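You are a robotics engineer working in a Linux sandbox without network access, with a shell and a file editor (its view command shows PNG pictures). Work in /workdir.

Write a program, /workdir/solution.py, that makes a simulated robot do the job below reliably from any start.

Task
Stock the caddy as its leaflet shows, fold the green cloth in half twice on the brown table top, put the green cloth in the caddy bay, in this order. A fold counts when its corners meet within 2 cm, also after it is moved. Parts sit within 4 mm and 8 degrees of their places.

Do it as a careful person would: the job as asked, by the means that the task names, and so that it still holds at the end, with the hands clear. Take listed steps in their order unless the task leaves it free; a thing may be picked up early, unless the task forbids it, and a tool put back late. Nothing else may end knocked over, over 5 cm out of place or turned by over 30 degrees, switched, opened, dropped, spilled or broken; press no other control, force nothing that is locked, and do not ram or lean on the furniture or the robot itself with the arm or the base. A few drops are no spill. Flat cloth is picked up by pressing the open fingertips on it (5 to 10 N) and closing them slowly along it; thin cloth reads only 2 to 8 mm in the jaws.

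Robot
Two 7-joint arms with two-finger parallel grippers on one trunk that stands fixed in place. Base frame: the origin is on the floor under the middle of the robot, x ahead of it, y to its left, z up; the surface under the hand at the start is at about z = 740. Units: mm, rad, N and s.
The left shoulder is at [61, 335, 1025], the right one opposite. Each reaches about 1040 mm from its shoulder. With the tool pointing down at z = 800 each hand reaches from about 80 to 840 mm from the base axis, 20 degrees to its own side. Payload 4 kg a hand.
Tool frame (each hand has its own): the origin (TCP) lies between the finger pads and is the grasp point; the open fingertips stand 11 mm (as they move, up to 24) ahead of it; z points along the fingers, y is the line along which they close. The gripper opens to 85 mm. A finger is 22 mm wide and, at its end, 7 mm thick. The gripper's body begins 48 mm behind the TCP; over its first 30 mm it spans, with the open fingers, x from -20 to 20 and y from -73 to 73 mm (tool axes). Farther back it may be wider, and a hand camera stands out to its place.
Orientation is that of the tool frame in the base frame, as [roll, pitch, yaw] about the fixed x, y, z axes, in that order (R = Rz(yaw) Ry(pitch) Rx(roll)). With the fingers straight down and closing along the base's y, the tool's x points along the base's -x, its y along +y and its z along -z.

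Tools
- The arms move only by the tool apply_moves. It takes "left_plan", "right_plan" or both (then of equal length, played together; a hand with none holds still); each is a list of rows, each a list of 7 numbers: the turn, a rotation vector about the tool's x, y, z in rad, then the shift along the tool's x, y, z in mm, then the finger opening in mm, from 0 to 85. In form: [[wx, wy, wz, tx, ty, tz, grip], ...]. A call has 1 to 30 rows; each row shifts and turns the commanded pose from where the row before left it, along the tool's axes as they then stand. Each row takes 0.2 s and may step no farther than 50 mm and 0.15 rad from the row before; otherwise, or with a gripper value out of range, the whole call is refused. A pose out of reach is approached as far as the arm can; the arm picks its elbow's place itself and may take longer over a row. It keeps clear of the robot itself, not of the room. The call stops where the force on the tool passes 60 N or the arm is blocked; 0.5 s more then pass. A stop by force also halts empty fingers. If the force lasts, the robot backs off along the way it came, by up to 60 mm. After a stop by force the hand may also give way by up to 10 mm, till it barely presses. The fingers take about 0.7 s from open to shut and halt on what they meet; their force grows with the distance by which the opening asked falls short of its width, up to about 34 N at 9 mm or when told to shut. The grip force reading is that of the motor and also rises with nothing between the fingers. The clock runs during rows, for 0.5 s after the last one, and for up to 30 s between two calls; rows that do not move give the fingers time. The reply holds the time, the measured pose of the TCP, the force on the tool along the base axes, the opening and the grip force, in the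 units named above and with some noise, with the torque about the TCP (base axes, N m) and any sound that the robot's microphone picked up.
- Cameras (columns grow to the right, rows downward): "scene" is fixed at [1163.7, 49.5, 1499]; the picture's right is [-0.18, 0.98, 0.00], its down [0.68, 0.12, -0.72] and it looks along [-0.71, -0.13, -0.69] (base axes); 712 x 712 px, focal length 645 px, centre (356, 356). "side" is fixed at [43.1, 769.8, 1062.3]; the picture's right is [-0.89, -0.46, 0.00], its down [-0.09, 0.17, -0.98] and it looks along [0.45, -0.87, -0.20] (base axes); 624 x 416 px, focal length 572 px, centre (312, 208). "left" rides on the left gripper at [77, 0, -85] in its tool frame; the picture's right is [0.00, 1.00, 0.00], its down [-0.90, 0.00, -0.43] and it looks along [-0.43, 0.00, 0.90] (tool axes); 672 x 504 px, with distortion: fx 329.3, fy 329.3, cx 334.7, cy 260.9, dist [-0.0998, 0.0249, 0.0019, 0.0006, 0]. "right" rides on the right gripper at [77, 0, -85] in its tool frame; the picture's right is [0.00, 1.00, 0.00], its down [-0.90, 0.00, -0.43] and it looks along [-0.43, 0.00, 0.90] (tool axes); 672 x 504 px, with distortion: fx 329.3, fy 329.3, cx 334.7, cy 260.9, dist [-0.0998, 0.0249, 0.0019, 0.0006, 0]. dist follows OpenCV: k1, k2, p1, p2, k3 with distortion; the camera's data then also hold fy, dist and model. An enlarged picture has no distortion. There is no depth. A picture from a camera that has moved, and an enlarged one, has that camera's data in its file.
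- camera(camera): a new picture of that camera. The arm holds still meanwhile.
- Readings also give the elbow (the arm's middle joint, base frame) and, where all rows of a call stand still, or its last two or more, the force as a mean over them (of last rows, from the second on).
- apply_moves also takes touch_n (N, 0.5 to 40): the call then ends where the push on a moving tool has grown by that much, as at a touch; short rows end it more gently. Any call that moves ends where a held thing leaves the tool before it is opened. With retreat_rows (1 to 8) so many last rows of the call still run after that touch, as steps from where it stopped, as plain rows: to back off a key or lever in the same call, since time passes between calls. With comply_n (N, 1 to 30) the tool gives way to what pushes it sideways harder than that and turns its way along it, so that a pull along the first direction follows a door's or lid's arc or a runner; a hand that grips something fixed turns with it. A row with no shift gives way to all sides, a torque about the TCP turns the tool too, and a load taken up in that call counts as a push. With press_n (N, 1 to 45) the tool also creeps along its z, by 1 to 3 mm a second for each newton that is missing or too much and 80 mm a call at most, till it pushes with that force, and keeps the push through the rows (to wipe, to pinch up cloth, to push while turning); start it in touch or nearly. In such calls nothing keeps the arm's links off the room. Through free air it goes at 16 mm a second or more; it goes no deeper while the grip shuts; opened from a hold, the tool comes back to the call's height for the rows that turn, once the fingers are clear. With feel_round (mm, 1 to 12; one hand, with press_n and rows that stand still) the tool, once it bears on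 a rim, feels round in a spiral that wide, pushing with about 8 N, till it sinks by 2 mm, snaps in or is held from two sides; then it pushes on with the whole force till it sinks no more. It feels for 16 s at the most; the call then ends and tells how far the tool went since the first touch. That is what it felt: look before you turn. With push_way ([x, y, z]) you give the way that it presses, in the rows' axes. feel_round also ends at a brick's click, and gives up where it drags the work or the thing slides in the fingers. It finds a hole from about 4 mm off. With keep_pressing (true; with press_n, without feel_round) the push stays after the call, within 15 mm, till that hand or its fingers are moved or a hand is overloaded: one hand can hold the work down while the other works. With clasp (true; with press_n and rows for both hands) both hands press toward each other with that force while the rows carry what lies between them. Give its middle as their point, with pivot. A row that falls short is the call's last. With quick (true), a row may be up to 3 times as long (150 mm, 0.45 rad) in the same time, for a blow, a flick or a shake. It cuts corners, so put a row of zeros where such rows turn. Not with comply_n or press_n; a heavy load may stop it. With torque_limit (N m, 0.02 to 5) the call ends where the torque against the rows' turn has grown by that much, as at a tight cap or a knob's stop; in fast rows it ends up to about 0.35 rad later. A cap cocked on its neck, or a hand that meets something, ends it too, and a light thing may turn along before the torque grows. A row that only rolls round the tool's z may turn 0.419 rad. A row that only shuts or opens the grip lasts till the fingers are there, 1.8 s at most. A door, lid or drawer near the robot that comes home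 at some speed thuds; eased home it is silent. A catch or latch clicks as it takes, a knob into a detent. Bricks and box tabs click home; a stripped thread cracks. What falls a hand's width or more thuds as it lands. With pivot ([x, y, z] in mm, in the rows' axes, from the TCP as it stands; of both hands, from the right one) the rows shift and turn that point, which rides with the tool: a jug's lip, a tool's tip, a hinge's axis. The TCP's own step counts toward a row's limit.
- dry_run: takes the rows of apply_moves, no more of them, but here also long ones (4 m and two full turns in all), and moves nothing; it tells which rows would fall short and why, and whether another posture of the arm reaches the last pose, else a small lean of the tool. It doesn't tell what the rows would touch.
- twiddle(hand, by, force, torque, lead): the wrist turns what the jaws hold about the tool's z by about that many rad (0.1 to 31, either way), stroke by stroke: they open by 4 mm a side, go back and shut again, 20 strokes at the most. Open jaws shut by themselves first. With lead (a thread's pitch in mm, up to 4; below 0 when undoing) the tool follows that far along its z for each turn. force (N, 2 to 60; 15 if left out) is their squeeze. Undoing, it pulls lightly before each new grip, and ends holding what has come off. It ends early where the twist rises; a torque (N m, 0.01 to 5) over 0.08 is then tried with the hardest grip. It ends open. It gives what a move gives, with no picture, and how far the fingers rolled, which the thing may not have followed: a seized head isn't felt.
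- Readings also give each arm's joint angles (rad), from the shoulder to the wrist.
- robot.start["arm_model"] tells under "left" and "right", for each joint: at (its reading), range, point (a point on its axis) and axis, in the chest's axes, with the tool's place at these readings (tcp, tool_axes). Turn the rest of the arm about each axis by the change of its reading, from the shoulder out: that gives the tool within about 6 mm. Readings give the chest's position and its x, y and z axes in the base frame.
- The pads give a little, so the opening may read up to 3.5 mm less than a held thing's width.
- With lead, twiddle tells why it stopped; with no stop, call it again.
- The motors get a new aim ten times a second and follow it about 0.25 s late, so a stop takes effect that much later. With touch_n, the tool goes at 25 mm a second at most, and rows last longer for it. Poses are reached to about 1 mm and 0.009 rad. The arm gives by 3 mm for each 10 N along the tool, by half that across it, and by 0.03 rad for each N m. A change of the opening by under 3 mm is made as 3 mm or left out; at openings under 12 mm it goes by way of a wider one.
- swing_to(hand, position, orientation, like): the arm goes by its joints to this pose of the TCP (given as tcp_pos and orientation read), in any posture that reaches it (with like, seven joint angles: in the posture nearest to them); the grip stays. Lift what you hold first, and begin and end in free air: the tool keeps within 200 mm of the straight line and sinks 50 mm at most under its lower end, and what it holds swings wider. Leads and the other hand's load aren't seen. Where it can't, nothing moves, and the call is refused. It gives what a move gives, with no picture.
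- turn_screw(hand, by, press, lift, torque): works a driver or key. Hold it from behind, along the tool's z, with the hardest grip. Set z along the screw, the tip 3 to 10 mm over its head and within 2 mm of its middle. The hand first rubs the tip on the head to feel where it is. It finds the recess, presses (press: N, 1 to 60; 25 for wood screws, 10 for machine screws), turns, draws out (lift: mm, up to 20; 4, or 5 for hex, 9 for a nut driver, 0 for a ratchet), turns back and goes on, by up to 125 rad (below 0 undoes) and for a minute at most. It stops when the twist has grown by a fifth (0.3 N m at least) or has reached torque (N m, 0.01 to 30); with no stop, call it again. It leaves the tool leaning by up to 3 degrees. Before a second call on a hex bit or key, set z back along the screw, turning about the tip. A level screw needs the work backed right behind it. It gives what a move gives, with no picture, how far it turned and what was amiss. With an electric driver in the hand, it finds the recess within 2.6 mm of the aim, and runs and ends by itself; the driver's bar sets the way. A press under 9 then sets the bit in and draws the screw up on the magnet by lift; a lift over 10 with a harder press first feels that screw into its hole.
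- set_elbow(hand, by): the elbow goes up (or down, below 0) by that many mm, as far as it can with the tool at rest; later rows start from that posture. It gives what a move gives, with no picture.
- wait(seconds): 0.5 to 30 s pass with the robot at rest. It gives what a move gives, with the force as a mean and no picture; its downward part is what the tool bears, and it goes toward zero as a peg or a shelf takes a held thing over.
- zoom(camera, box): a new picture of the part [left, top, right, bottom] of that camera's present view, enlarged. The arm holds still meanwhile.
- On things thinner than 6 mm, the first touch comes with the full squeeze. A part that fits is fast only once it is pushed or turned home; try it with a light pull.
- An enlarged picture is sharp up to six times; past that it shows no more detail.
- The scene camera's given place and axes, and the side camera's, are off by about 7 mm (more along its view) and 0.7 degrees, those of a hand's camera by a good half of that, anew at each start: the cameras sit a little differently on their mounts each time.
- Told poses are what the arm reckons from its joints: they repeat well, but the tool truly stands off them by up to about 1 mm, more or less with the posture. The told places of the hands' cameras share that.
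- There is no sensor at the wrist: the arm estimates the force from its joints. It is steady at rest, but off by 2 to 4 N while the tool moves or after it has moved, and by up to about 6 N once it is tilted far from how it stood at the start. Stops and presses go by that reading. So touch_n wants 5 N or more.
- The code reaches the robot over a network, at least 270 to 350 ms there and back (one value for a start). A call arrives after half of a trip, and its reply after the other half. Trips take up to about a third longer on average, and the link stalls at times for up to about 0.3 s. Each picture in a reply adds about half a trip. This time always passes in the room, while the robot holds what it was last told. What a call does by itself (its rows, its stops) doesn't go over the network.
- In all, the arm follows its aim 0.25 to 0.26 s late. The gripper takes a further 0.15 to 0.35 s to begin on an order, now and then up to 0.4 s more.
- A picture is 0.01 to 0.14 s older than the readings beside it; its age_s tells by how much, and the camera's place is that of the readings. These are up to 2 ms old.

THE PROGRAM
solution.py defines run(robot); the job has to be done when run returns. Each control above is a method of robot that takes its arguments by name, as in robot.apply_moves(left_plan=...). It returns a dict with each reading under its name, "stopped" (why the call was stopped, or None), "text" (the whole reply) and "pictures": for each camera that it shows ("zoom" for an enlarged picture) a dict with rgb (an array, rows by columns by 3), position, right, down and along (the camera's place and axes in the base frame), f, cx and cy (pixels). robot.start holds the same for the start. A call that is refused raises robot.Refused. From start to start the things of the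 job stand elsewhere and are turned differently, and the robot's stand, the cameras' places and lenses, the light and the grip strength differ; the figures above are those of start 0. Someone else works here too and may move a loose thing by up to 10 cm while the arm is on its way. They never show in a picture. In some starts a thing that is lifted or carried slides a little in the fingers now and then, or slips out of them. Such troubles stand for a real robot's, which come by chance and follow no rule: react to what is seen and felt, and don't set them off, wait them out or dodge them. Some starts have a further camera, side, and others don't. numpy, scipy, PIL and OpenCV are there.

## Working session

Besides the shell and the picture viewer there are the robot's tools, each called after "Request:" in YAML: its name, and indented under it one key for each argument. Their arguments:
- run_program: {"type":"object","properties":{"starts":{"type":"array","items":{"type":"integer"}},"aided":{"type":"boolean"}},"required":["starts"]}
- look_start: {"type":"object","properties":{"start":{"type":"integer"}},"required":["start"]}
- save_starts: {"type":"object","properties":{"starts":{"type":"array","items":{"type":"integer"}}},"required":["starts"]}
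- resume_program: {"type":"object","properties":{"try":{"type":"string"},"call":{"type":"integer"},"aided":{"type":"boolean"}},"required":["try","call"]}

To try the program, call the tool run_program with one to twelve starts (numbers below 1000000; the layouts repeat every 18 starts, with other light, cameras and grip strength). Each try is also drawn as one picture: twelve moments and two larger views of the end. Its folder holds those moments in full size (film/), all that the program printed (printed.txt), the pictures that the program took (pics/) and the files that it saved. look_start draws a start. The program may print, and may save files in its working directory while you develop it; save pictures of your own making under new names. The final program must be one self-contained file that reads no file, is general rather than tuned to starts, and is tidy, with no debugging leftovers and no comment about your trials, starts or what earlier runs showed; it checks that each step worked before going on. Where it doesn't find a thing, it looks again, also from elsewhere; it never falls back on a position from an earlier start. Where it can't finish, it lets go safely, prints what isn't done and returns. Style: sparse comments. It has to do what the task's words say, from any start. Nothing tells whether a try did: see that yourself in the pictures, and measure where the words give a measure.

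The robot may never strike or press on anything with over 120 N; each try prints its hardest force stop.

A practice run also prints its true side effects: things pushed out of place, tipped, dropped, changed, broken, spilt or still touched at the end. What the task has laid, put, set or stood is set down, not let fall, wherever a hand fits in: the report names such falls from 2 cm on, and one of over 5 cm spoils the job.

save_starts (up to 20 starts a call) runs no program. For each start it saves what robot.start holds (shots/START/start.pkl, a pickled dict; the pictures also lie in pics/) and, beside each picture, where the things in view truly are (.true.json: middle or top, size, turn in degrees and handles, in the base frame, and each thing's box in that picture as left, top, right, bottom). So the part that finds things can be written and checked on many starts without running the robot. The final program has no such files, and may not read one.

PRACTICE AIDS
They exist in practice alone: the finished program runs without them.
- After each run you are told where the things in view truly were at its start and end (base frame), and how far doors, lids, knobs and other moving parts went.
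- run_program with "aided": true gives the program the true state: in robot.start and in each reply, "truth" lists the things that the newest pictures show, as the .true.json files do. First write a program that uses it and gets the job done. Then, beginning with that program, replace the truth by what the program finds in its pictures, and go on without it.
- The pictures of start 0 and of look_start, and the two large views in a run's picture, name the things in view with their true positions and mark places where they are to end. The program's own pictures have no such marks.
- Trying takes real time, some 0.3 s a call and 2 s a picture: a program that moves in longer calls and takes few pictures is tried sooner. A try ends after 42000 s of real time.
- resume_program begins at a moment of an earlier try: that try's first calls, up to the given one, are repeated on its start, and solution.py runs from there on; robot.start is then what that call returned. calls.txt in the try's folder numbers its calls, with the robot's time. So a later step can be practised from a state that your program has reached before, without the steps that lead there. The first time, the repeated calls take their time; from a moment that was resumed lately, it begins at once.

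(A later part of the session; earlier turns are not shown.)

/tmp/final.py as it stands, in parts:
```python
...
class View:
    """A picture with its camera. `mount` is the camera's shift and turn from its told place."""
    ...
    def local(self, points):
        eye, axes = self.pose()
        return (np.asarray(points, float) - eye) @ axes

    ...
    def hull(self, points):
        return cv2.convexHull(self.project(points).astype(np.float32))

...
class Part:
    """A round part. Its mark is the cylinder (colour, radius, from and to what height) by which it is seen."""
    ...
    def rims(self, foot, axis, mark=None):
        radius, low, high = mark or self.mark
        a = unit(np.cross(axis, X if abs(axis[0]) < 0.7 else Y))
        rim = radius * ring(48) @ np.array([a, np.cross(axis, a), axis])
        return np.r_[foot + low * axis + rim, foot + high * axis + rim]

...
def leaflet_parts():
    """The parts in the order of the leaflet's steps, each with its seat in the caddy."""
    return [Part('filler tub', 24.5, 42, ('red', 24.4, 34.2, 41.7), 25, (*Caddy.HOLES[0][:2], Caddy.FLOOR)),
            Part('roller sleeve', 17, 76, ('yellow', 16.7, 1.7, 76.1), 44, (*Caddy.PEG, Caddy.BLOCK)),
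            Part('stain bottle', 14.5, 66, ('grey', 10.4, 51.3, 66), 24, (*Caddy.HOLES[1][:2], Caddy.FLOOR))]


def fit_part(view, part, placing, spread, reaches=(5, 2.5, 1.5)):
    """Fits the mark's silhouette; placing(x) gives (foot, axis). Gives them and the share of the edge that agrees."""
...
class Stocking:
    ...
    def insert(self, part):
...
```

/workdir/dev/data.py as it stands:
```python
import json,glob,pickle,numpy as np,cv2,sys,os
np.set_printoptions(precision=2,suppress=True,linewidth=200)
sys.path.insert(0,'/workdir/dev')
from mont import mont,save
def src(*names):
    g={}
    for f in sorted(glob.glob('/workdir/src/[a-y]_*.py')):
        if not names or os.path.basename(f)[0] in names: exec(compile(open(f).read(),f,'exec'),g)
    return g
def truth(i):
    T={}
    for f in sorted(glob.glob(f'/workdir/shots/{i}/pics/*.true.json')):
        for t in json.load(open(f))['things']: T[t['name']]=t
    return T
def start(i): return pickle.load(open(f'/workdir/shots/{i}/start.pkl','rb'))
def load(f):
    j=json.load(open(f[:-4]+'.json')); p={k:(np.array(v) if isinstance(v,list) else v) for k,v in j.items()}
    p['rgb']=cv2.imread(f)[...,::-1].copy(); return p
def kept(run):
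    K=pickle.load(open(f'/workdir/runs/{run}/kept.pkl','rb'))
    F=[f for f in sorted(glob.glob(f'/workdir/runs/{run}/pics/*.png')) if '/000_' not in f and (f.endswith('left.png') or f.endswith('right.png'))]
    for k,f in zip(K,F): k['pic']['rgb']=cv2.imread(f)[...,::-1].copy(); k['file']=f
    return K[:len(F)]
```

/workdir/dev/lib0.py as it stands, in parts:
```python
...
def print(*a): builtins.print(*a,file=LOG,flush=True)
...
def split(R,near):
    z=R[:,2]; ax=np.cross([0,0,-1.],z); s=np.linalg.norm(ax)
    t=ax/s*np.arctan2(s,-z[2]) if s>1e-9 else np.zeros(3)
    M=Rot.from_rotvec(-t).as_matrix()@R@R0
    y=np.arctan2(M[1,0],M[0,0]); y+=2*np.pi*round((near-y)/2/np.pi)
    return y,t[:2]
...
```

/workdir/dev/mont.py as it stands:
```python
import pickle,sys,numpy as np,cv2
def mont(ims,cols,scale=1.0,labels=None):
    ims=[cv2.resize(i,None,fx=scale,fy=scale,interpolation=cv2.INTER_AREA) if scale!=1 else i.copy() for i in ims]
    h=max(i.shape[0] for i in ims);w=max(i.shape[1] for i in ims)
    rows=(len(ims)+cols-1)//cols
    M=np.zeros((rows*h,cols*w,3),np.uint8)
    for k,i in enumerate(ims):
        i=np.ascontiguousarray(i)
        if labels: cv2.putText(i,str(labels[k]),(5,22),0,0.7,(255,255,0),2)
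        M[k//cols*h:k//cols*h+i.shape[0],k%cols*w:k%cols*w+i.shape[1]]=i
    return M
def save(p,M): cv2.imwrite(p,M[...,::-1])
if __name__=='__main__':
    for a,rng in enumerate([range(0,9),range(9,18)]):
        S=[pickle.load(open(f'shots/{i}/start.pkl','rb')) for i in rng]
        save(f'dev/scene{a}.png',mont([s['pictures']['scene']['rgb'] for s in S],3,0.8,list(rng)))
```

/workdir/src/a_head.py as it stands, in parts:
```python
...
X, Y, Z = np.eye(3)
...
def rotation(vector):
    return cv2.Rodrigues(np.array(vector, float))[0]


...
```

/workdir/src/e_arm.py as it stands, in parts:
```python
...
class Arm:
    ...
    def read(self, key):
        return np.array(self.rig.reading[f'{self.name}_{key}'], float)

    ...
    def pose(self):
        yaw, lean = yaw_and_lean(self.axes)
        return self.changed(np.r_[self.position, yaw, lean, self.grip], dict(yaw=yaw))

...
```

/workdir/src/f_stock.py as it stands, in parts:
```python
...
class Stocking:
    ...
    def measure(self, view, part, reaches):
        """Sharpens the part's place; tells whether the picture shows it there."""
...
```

View /workdir/dev/a.png

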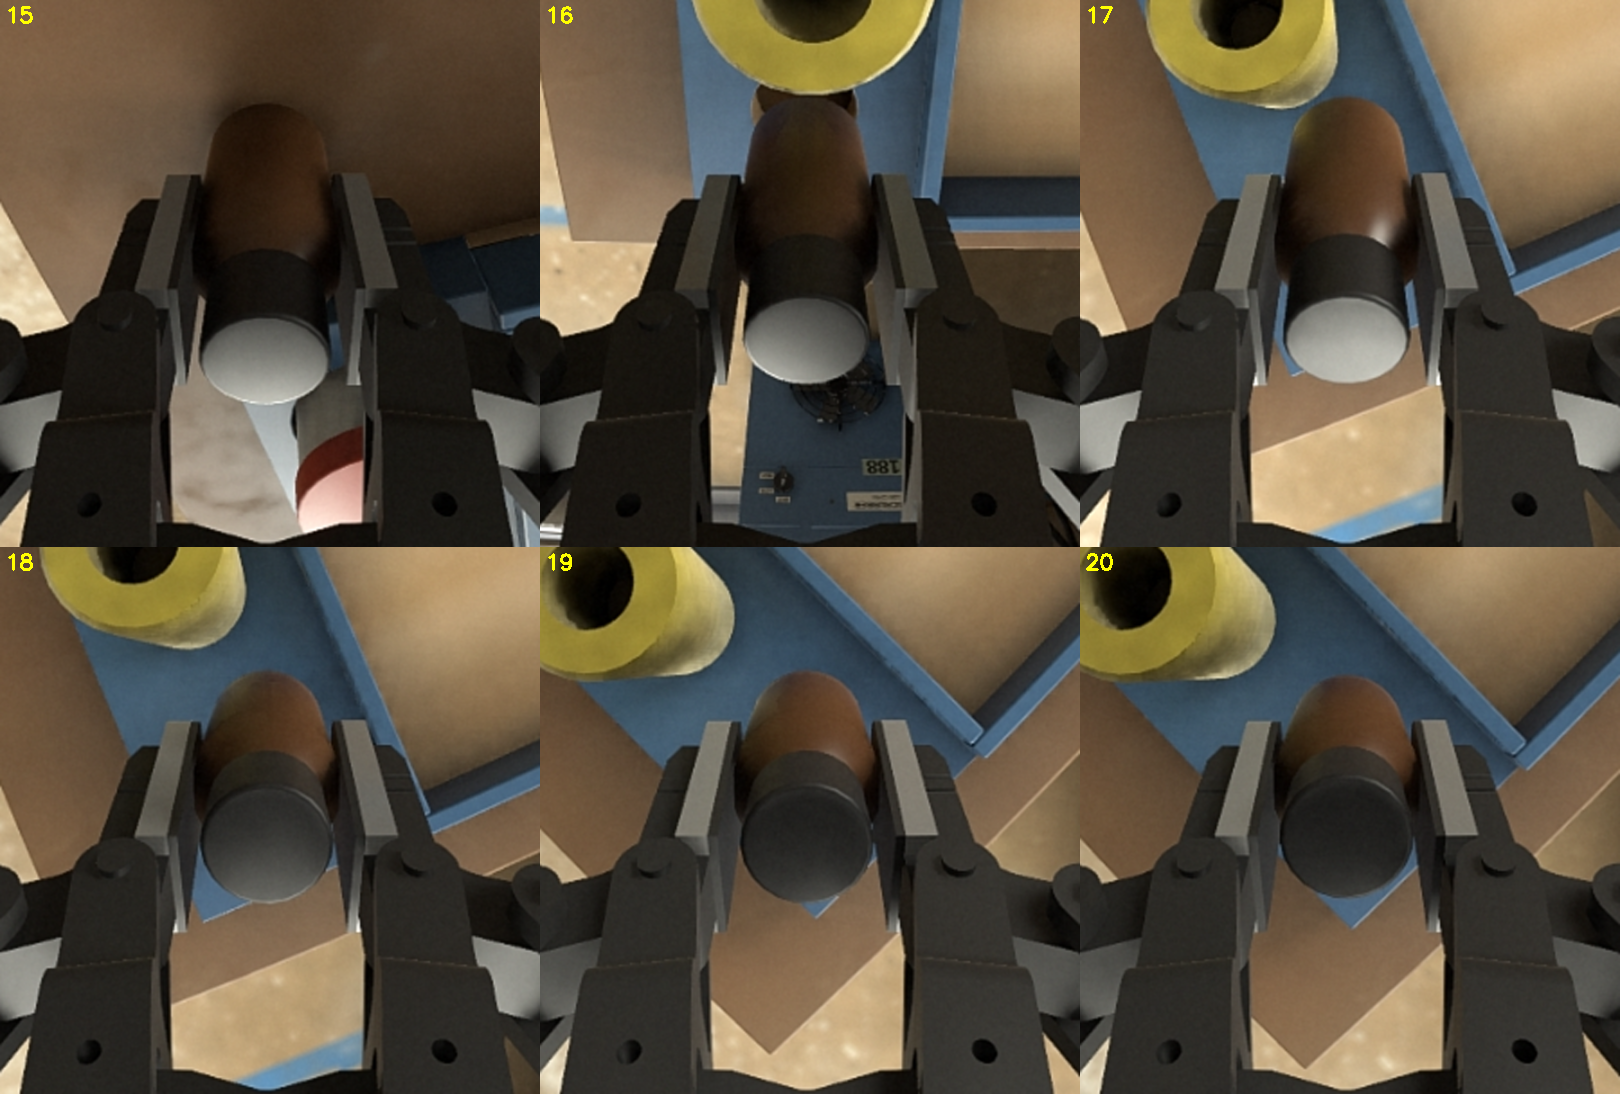

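```bash
cd /workdir; cat > dev/t42.py <<'E'
import sys; sys.path.insert(0,'dev')
from data import *
g=src(); g['note']=lambda *a:None; globals().update(g)
K=kept('030_start251'); part=leaflet_parts()[2]
k0,k1=K[15],K[16]
v0=View(k0['pic'],k0['mount'],k0['width']); v1=View(k1['pic'],k1['mount'],k1['width'])
c=np.array(k0['truth']['stain bottle']['centre']); c1=np.array(k1['truth']['stain bottle']['centre'])
print('true in tool',(c-k0['pos'])@k0['axes'],(c1-k1['pos'])@k1['axes'])
foot0=c-33*Z+[0,-2.4,0]
eye,axes=v1.pose(); foot=eye+axes@v0.local(foot0); axis=axes@(Z@v0.pose()[1]); grasp=k1['pos']; across=k1['axes'][:,1]
def fit(sunk,tipped):
    def placing(x):
        turn=rotation((tipped+x[2])*across)
        return grasp+turn@(foot-grasp)-(sunk+x[0])*Z+x[1]*np.cross(across,Z),turn@axis
    return fit_part(v1,part,placing,np.array([4,3,0.05]),(3,2,1.5))
ims=[]
for s,t in [(0,0),(3,0),(6,0),(9,0),(0,.3),(0,-.3),(3,-.3),(3,.3)]:
    f=fit(s,t); print(s,t,(f[0]-foot)@k1['axes'],f[1]@k1['axes'],f[2])
    im=cv2.resize(k1['pic']['rgb'],None,fx=3,fy=3,interpolation=cv2.INTER_CUBIC)
    cv2.polylines(im,[(v1.hull(part.rims(f[0],f[1]))*3).astype(np.int32)],True,(255,0,0),1)
    cv2.polylines(im,[(v1.hull(part.rims(f[0],f[1],(14.5,0,42)))*3).astype(np.int32)],True,(0,255,0),1)
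    ims.append(im[720:1320,850:1170])
save('dev/a.png',mont(ims,4,1))
E
python3 dev/t42.py
```

```text
true in tool [ 1.76 -0.11 14.19] [ 1.36  0.85 18.7 ]
0 0 [ 0.68 -0.01  3.52] [-0.01 -0.01 -1.  ] 0.9090909090909091
3 0 [ 0.69 -0.01  3.51] [-0.01 -0.01 -1.  ] 0.9090909090909091
6 0 [ 0.45 -0.01  3.67] [-0.   -0.01 -1.  ] 0.9393939393939394
9 0 [ 0.46 -0.01  3.65] [-0.   -0.01 -1.  ] 0.7941176470588235
0 0.3 [14.53 -0.01 -0.53] [-0.3  -0.01 -0.95] 0.0
0 -0.3 [-15.5   -0.01   0.41] [ 0.29 -0.01 -0.96] 0.9142857142857143
3 -0.3 [-15.52  -0.01   0.54] [ 0.29 -0.01 -0.96] 0.9142857142857143
3 0.3 [ 2.02 -0.01  3.33] [-0.03 -0.01 -1.  ] 0.9354838709677419
```

View /workdir/dev/a.png

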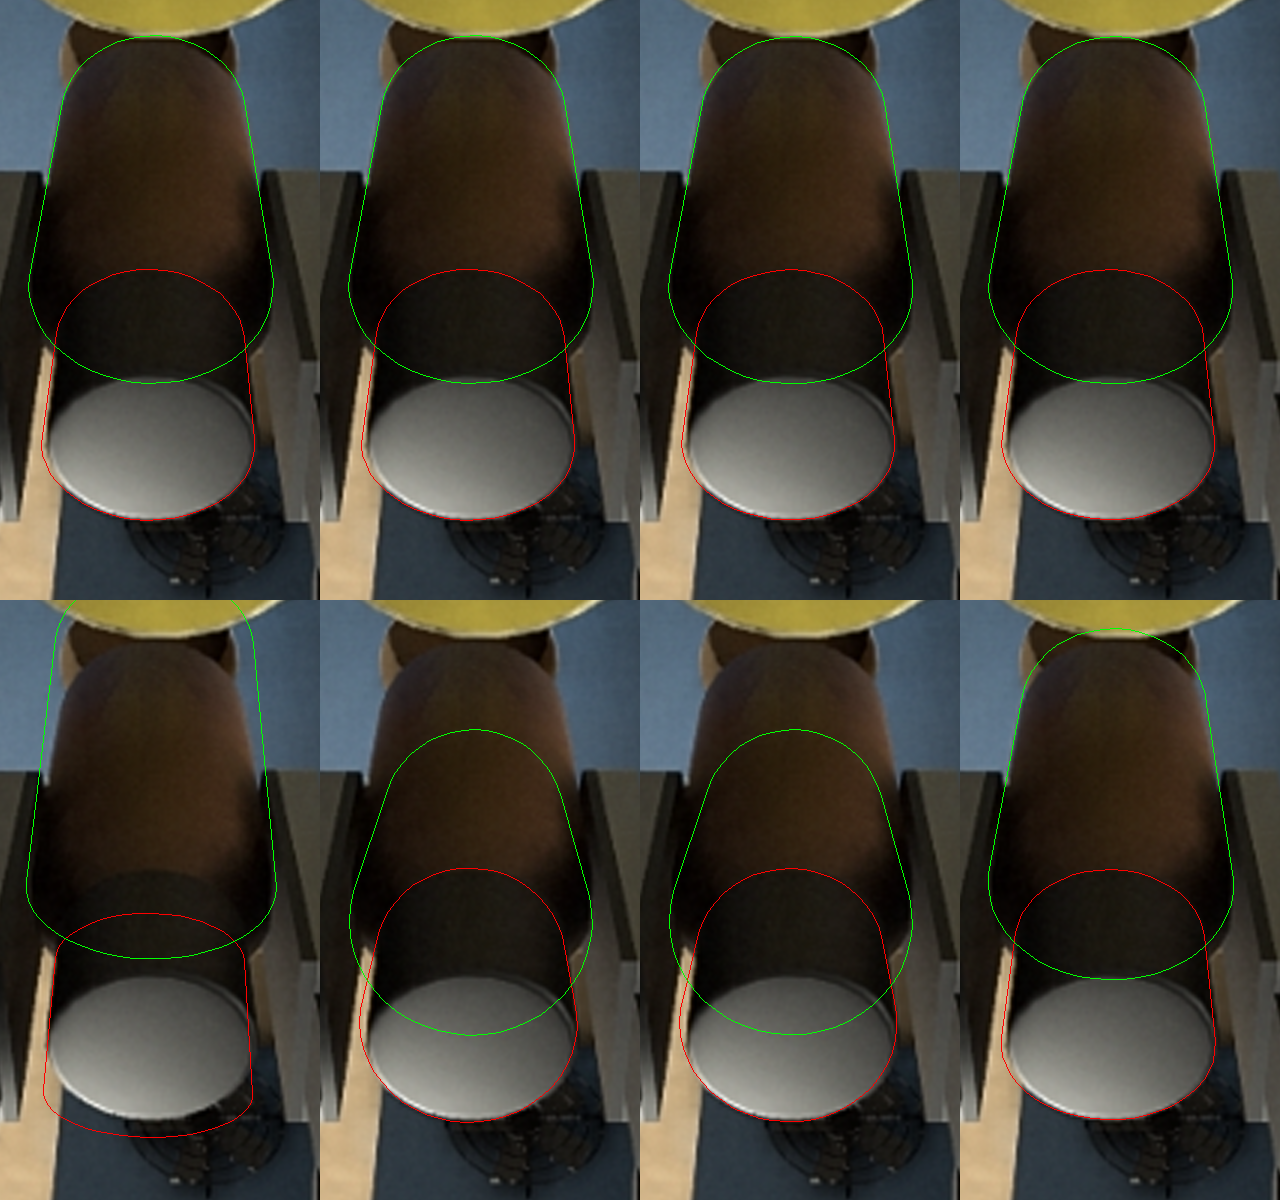

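```bash
cd /workdir; grep -n "def in_hand" -A28 src/f_stock.py | grep "#dev"; cat > dev/t43.py <<'E'
import sys,re; sys.path.insert(0,'dev')
from data import *
from multiprocessing import Pool
g=src(); g['note']=lambda *a:None; globals().update(g)
class Whole(Part):
    def rims(s,foot,axis,mark=None):
        return Part.rims(s,foot,axis,mark) if mark else np.r_[Part.rims(s,foot,axis),Part.rims(s,foot,axis,BODY)]
BODY=(float(sys.argv[1]),float(sys.argv[2]),40)
def solve(view,part,foot,axis,grasp,across,mode):
    def fit(sunk,tipped):
        def placing(x):
            turn=rotation((tipped+x[2])*across)
            return grasp+turn@(foot-grasp)-(sunk+x[0])*Z+x[1]*np.cross(across,Z),turn@axis
        return fit_part(view,part,placing,np.array([4,3,0.05]),(3,2,1.5))
    now=fit(0,0)
    for tips in ([0],np.arange(-3,4)*0.1):
        if now[2]<0.7:
            best=max((fit(sunk,tipped) for sunk in range(0,21,3) for tipped in tips),key=lambda f:f[2]-np.linalg.norm(f[0]-foot)/200)
            now=best if best[2]>now[2]+0.15 else now
    return (*now[:2],now[2]) if now[2]>0.7 and np.linalg.norm(now[0]-foot)>2 else (foot,axis,now[2])
def job(r):
    K=kept(r[5:]); L=open(r+'/log.txt').read().split('\n'); out=[]
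    for i,l in enumerate(L):
        if not l.startswith('grip stain'): continue
        m=re.match(r'   measure.*stain  pic (\d+) err \[(.*?)\] tilt 0 ',L[i+1])
        h=[re.match(r'   held stain  pic (\d+)',x) for x in L[i+2:i+5]]; h=[x for x in h if x]
        if not m or not h: continue
        k0,k1=K[int(m[1])],K[int(h[0][1])]
        v0=View(k0['pic'],k0['mount'],k0['width']); v1=View(k1['pic'],k1['mount'],k1['width'])
        err=np.array(m[2].split(),float); foot0=np.array(k0['truth']['stain bottle']['centre'])-33*Z+err
        eye,axes=v1.pose(); foot=eye+axes@v0.local(foot0); axis=axes@(Z@v0.pose()[1]); grasp=k1['pos']; across=k1['axes'][:,1]
        t=k1['truth']['stain bottle']; true=np.array(t['centre'])-33*Z+k1['axes']@(err@k0['axes'])
        row=[]
        for cls in (Part,Whole):
            part=leaflet_parts()[2]; part.__class__=cls
            for up,tip in ((0,0),(5,0),(12,0),(0,.2),(4,-.2)):
                T=rotation(tip*across); f=solve(v1,part,grasp+T@(foot-grasp)+up*Z,T@axis,grasp,across,0)
                d=(f[0]-true)@k1['axes']; row.append([d[0],d[2],57*(f[1]@k1['axes'][:,0]-Z@k1['axes'][:,0]),f[2]])
        out.append((r[5:],t['tilt'],np.array(row)))
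    return out
if __name__=='__main__':
    R=sorted(glob.glob('runs/025_*')+glob.glob('runs/03[01]_*'))
    A=sum(Pool(8).map(job,R),[]); np.set_printoptions(precision=1,linewidth=250)
    for r,t,a in A:
        bad=(abs(a[:,0])>3)|(abs(a[:,2])>4)|(abs(a[:,1])>4)
        if bad[5:].any() or bad[0]: print(r,t,*[f'{k}:{a[k]}' for k in np.nonzero(bad)[0]])
    B=np.array([a for _,_,a in A]); print(len(B)); print(np.c_[np.median(B,0),np.percentile(abs(B[...,:3]),90,0),B[...,3].min(0)*100,((abs(B[...,0])>3)|(abs(B[...,2])>4)|(abs(B[...,1])>4)).sum(0)])
E
nproc; time OMP_NUM_THREADS=1 python3 dev/t43.py 14.3 1
```

```text
247-        note('  in hand', (now[0] - foot) @ self.arm.axes, 57 * (now[1] - axis), round(now[2], 2), self.arm.width)  #dev
249-        told(self.rig, part, part.foot, 'held')  #dev
2
025_start216 0 3:[ 7.  -2.1 -4.5  0.9] 4:[ 4.6 -1.6 -2.5  0.9] 9:[-8.7 -4.9 11.5  0.8]
025_start217 0 4:[-10.3  -2.2  11.1   0.9] 9:[-6.9 -5.  11.2  1. ]
025_start218 0 8:[ 3.8  0.2 -6.3  0.8] 9:[-6.1  9.6 12.2  0.7]
025_start219 0 0:[-3.2  0.5  0.1  0.8] 1:[-4.4  1.7 -0.3  0.8] 2:[-4.3  1.8 -0.3  0.8] 3:[ 0.7  0.7 -4.3  0.8] 4:[-17.9   2.4  11.4   0.8] 5:[-3.2  0.5  0.1  0.7] 6:[-3.2 -4.5  0.1  0.9] 7:[-8.  -9.6  8.1  0.7] 8:[  6.1  -0.5 -11.3   0.6] 9:[-12.7  -1.7  11.8   0.8]
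025_start220 0 4:[-9.6 -1.2 11.1  0.8] 8:[-7.2 -1.7  9.7  0.8] 9:[-6.  -4.4 11.5  0.8]
025_start223 0 3:[ 4.1  0.2 -4.9  1. ] 4:[-14.4   1.6  11.5   0.8] 8:[ 13.4  -0.7 -16.7   0.8]
025_start225 0 4:[-11.2  -0.8  10.9   0.8] 9:[-7.6 -3.8 11.2  0.8]
025_start227 1 3:[ 5.8 -1.6 -5.5  0.8] 4:[ 4.2 -1.2 -4.2  0.9] 9:[-9.6 -3.1 11.3  0.9]
030_start234 0 4:[-10.5  -0.6  11.    1. ] 7:[ -0.1 -13.8   0.1   0.7] 9:[-6.8 -3.6 11.4  0.9]
030_start235 1 4:[-11.9  -0.   10.8   0.8] 9:[-8.9 -2.2 10.9  0.9]
030_start237 0 2:[ 19.8 -14.3 -19.7   0.9] 4:[-9.5 -0.3 10.7  1. ] 8:[ 6.6  0.5 -5.8  0.7] 9:[-6.6 -2.5 10.9  0.9]
030_start238 0 4:[-11.5  -0.5  11.    1. ] 8:[ 5.7  0.2 -7.1  0.7] 9:[-7.5 -3.6 11.3  0.9]
030_start239 0 3:[ 4.2  0.9 -6.4  1. ] 4:[-11.4  -4.1  10.9   1. ] 8:[  8.4   0.2 -11.3   0.9]
030_start248 0 4:[-10.6  -1.9  11.    0.9] 8:[  9.3  -1.2 -11.4   0.7]
030_start250 0 3:[ 3.6  0.7 -4.   0.8] 4:[-11.9  -0.1  11.1   0.8] 8:[  5.7   3.  -11.5   0.7]
030_start251 0 4:[-10.4  -1.8  11.1   0.9] 8:[ -0.8   7.5 -11.2   0.7] 9:[-6.6 -5.7 11.9  0.7]
031_start252 0 4:[-10.2  -1.2  10.6   0.9] 9:[-7.1 -4.  11.1  0.9]
031_start255 0 2:[  7.7 -10.3 -13.    0.8] 3:[-4.9  1.8  3.   1. ] 4:[-13.3   0.9  11.3   1. ] 7:[ -3.2 -11.4   4.1   0.7] 9:[-9.3 -1.5 10.6  0.9]
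031_start258 0 3:[ 6.7 -1.9 -4.5  0.9] 4:[-10.   -1.4  10.9   0.9] 8:[  6.1   2.2 -11.2   0.7] 9:[-4.2 -5.2 10.2  0.7]
031_start259 0 4:[-10.6  -1.2  11.2   0.8] 9:[-3.   5.9  4.5  0.7]
031_start260 0 4:[-11.3  -0.6  11.1   0.8] 8:[  4.2   4.  -11.4   0.7]
031_start261 0 3:[-8.6  0.1  7.9  0.9] 4:[-11.9  -0.5  11.2   1. ] 9:[-7.7 -3.2 10.9  0.9]
031_start262 1 2:[-14.3  -5.1  16.7   1. ] 4:[ -6.4 -21.8  11.1   0.7] 5:[-3.9 -1.4  5.5  0.8] 6:[-2.9 -2.4  5.6  0.8] 7:[  0.9 -27.9  -0.2   0.6] 8:[-3.9 -1.4  5.5  0.8] 9:[-2.1 -5.1  7.4  0.8]
031_start263 0 4:[-12.   -0.8  10.8   0.9] 9:[-8.9 -3.5 11.1  1. ]
031_start271 0 4:[-11.1  -0.9  11.    1. ] 6:[-0.1 -4.4 -0.1  0.7] 9:[-6.7 -4.2 11.   1. ]
031_start289 0 9:[-8.7 -2.  11.1  1. ]
34
[[  0.3   0.1  -0.    0.9   1.7   0.8   0.3  73.7   1. ]
 [  0.1  -0.1  -0.    0.9   1.8   1.3   0.5  73.3   1. ]
 [  0.3  -0.1  -0.    0.9   3.6   1.6   0.5  73.7   4. ]
 [  0.4   0.   -0.5   0.9   6.4   1.7   5.4  71.8  12. ]
 [-11.   -0.6  10.9   0.9  12.8   2.1  11.2  70.6  31. ]
 [  0.2   0.1   0.    0.9   1.7   0.6   0.3  68.9   2. ]
 [ -0.   -0.    0.    0.9   1.6   1.3   0.4  70.5   3. ]
 [  0.   -0.   -0.    0.9   1.7   7.5   0.8  56.8   4. ]
 [  0.2   0.1  -0.2   0.9   7.    2.4  11.3  59.6  13. ]
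 [ -6.   -1.9  10.7   0.9   8.9   5.2  11.5  70.5  21. ]]
real	1m14.489s
user	2m20.807s
sys	0m2.637s
```

```bash
cd /workdir; python3 - <<'E'
s=open('dev/t43.py').read()
s=s.replace("turn=rotation((tipped+x[2])*across)","turn=np.eye(3)").replace("for tips in ([0],np.arange(-3,4)*0.1):","for tips in ([0],):").replace("((0,0),(5,0),(12,0),(0,.2),(4,-.2))","((0,0),(3,0),(6,0),(10,0),(16,0))").replace("if bad[5:].any() or bad[0]:","if bad.any():")
open('dev/t44.py','w').write(s)
E
time OMP_NUM_THREADS=1 python3 dev/t44.py 14.3 1
```

```text
025_start219 0 0:[-3.2  0.5  0.1  0.8] 1:[-4.6  1.7  0.1  0.8] 2:[-4.7  1.7  0.1  0.9] 3:[-4.6  1.6  0.1  0.9] 4:[-4.6  1.6  0.1  0.9] 5:[-3.2  0.5  0.1  0.7] 6:[-3.4  0.8  0.1  0.7] 7:[-3.4  0.8  0.1  0.7] 8:[-3.4  0.9  0.1  0.7] 9:[ -3.2 -15.5   0.1   0.7]
025_start222 0 8:[ 3.3 -8.  -0.1  0.8]
025_start225 0 7:[ 2.  -4.7  0.1  0.7]
030_start237 0 8:[-2.3 -7.9  0.1  0.8]
030_start248 0 4:[  6.4 -22.2  -0.    0.8]
030_start251 0 7:[ 0.5 -4.8 -0.2  0.7]
031_start255 0 4:[-6.9 -8.7  0.3  0.7]
031_start262 1 3:[  0.9 -25.9  -0.2   0.7] 4:[  0.9 -31.9  -0.2   0.7] 5:[-4.5  5.2 -0.2  0.7] 6:[-4.5  5.2 -0.2  0.7] 7:[-4.5  5.2 -0.2  0.7] 8:[  0.9 -25.9  -0.2   0.5] 9:[  0.9 -31.9  -0.2   0.5]
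031_start271 0 7:[ 2.2 -6.1 -0.1  0.7]
34
[[ 0.3  0.1 -0.   0.9  1.6  0.8  0.2 71.1  1. ]
 [ 0.2 -0.  -0.   0.9  1.8  1.3  0.2 71.1  1. ]
 [ 0.2 -0.  -0.   0.9  1.8  1.3  0.2 71.1  1. ]
 [ 0.3 -0.1 -0.   0.9  1.8  1.4  0.2 65.6  2. ]
 [ 0.4 -0.1 -0.   0.9  2.   1.6  0.2 65.6  4. ]
 [ 0.2  0.1 -0.   0.9  1.7  0.6  0.2 68.9  2. ]
 [ 0.   0.1 -0.   0.9  1.7  0.9  0.2 72.   2. ]
 [ 0.1  0.  -0.   0.9  1.9  3.6  0.2 71.1  5. ]
 [ 0.1  0.  -0.   0.9  1.8  1.1  0.2 54.5  4. ]
 [ 0.1  0.  -0.   0.9  1.5  1.   0.2 54.5  2. ]]
real	0m33.062s
user	1m1.742s
sys	0m1.544s
```

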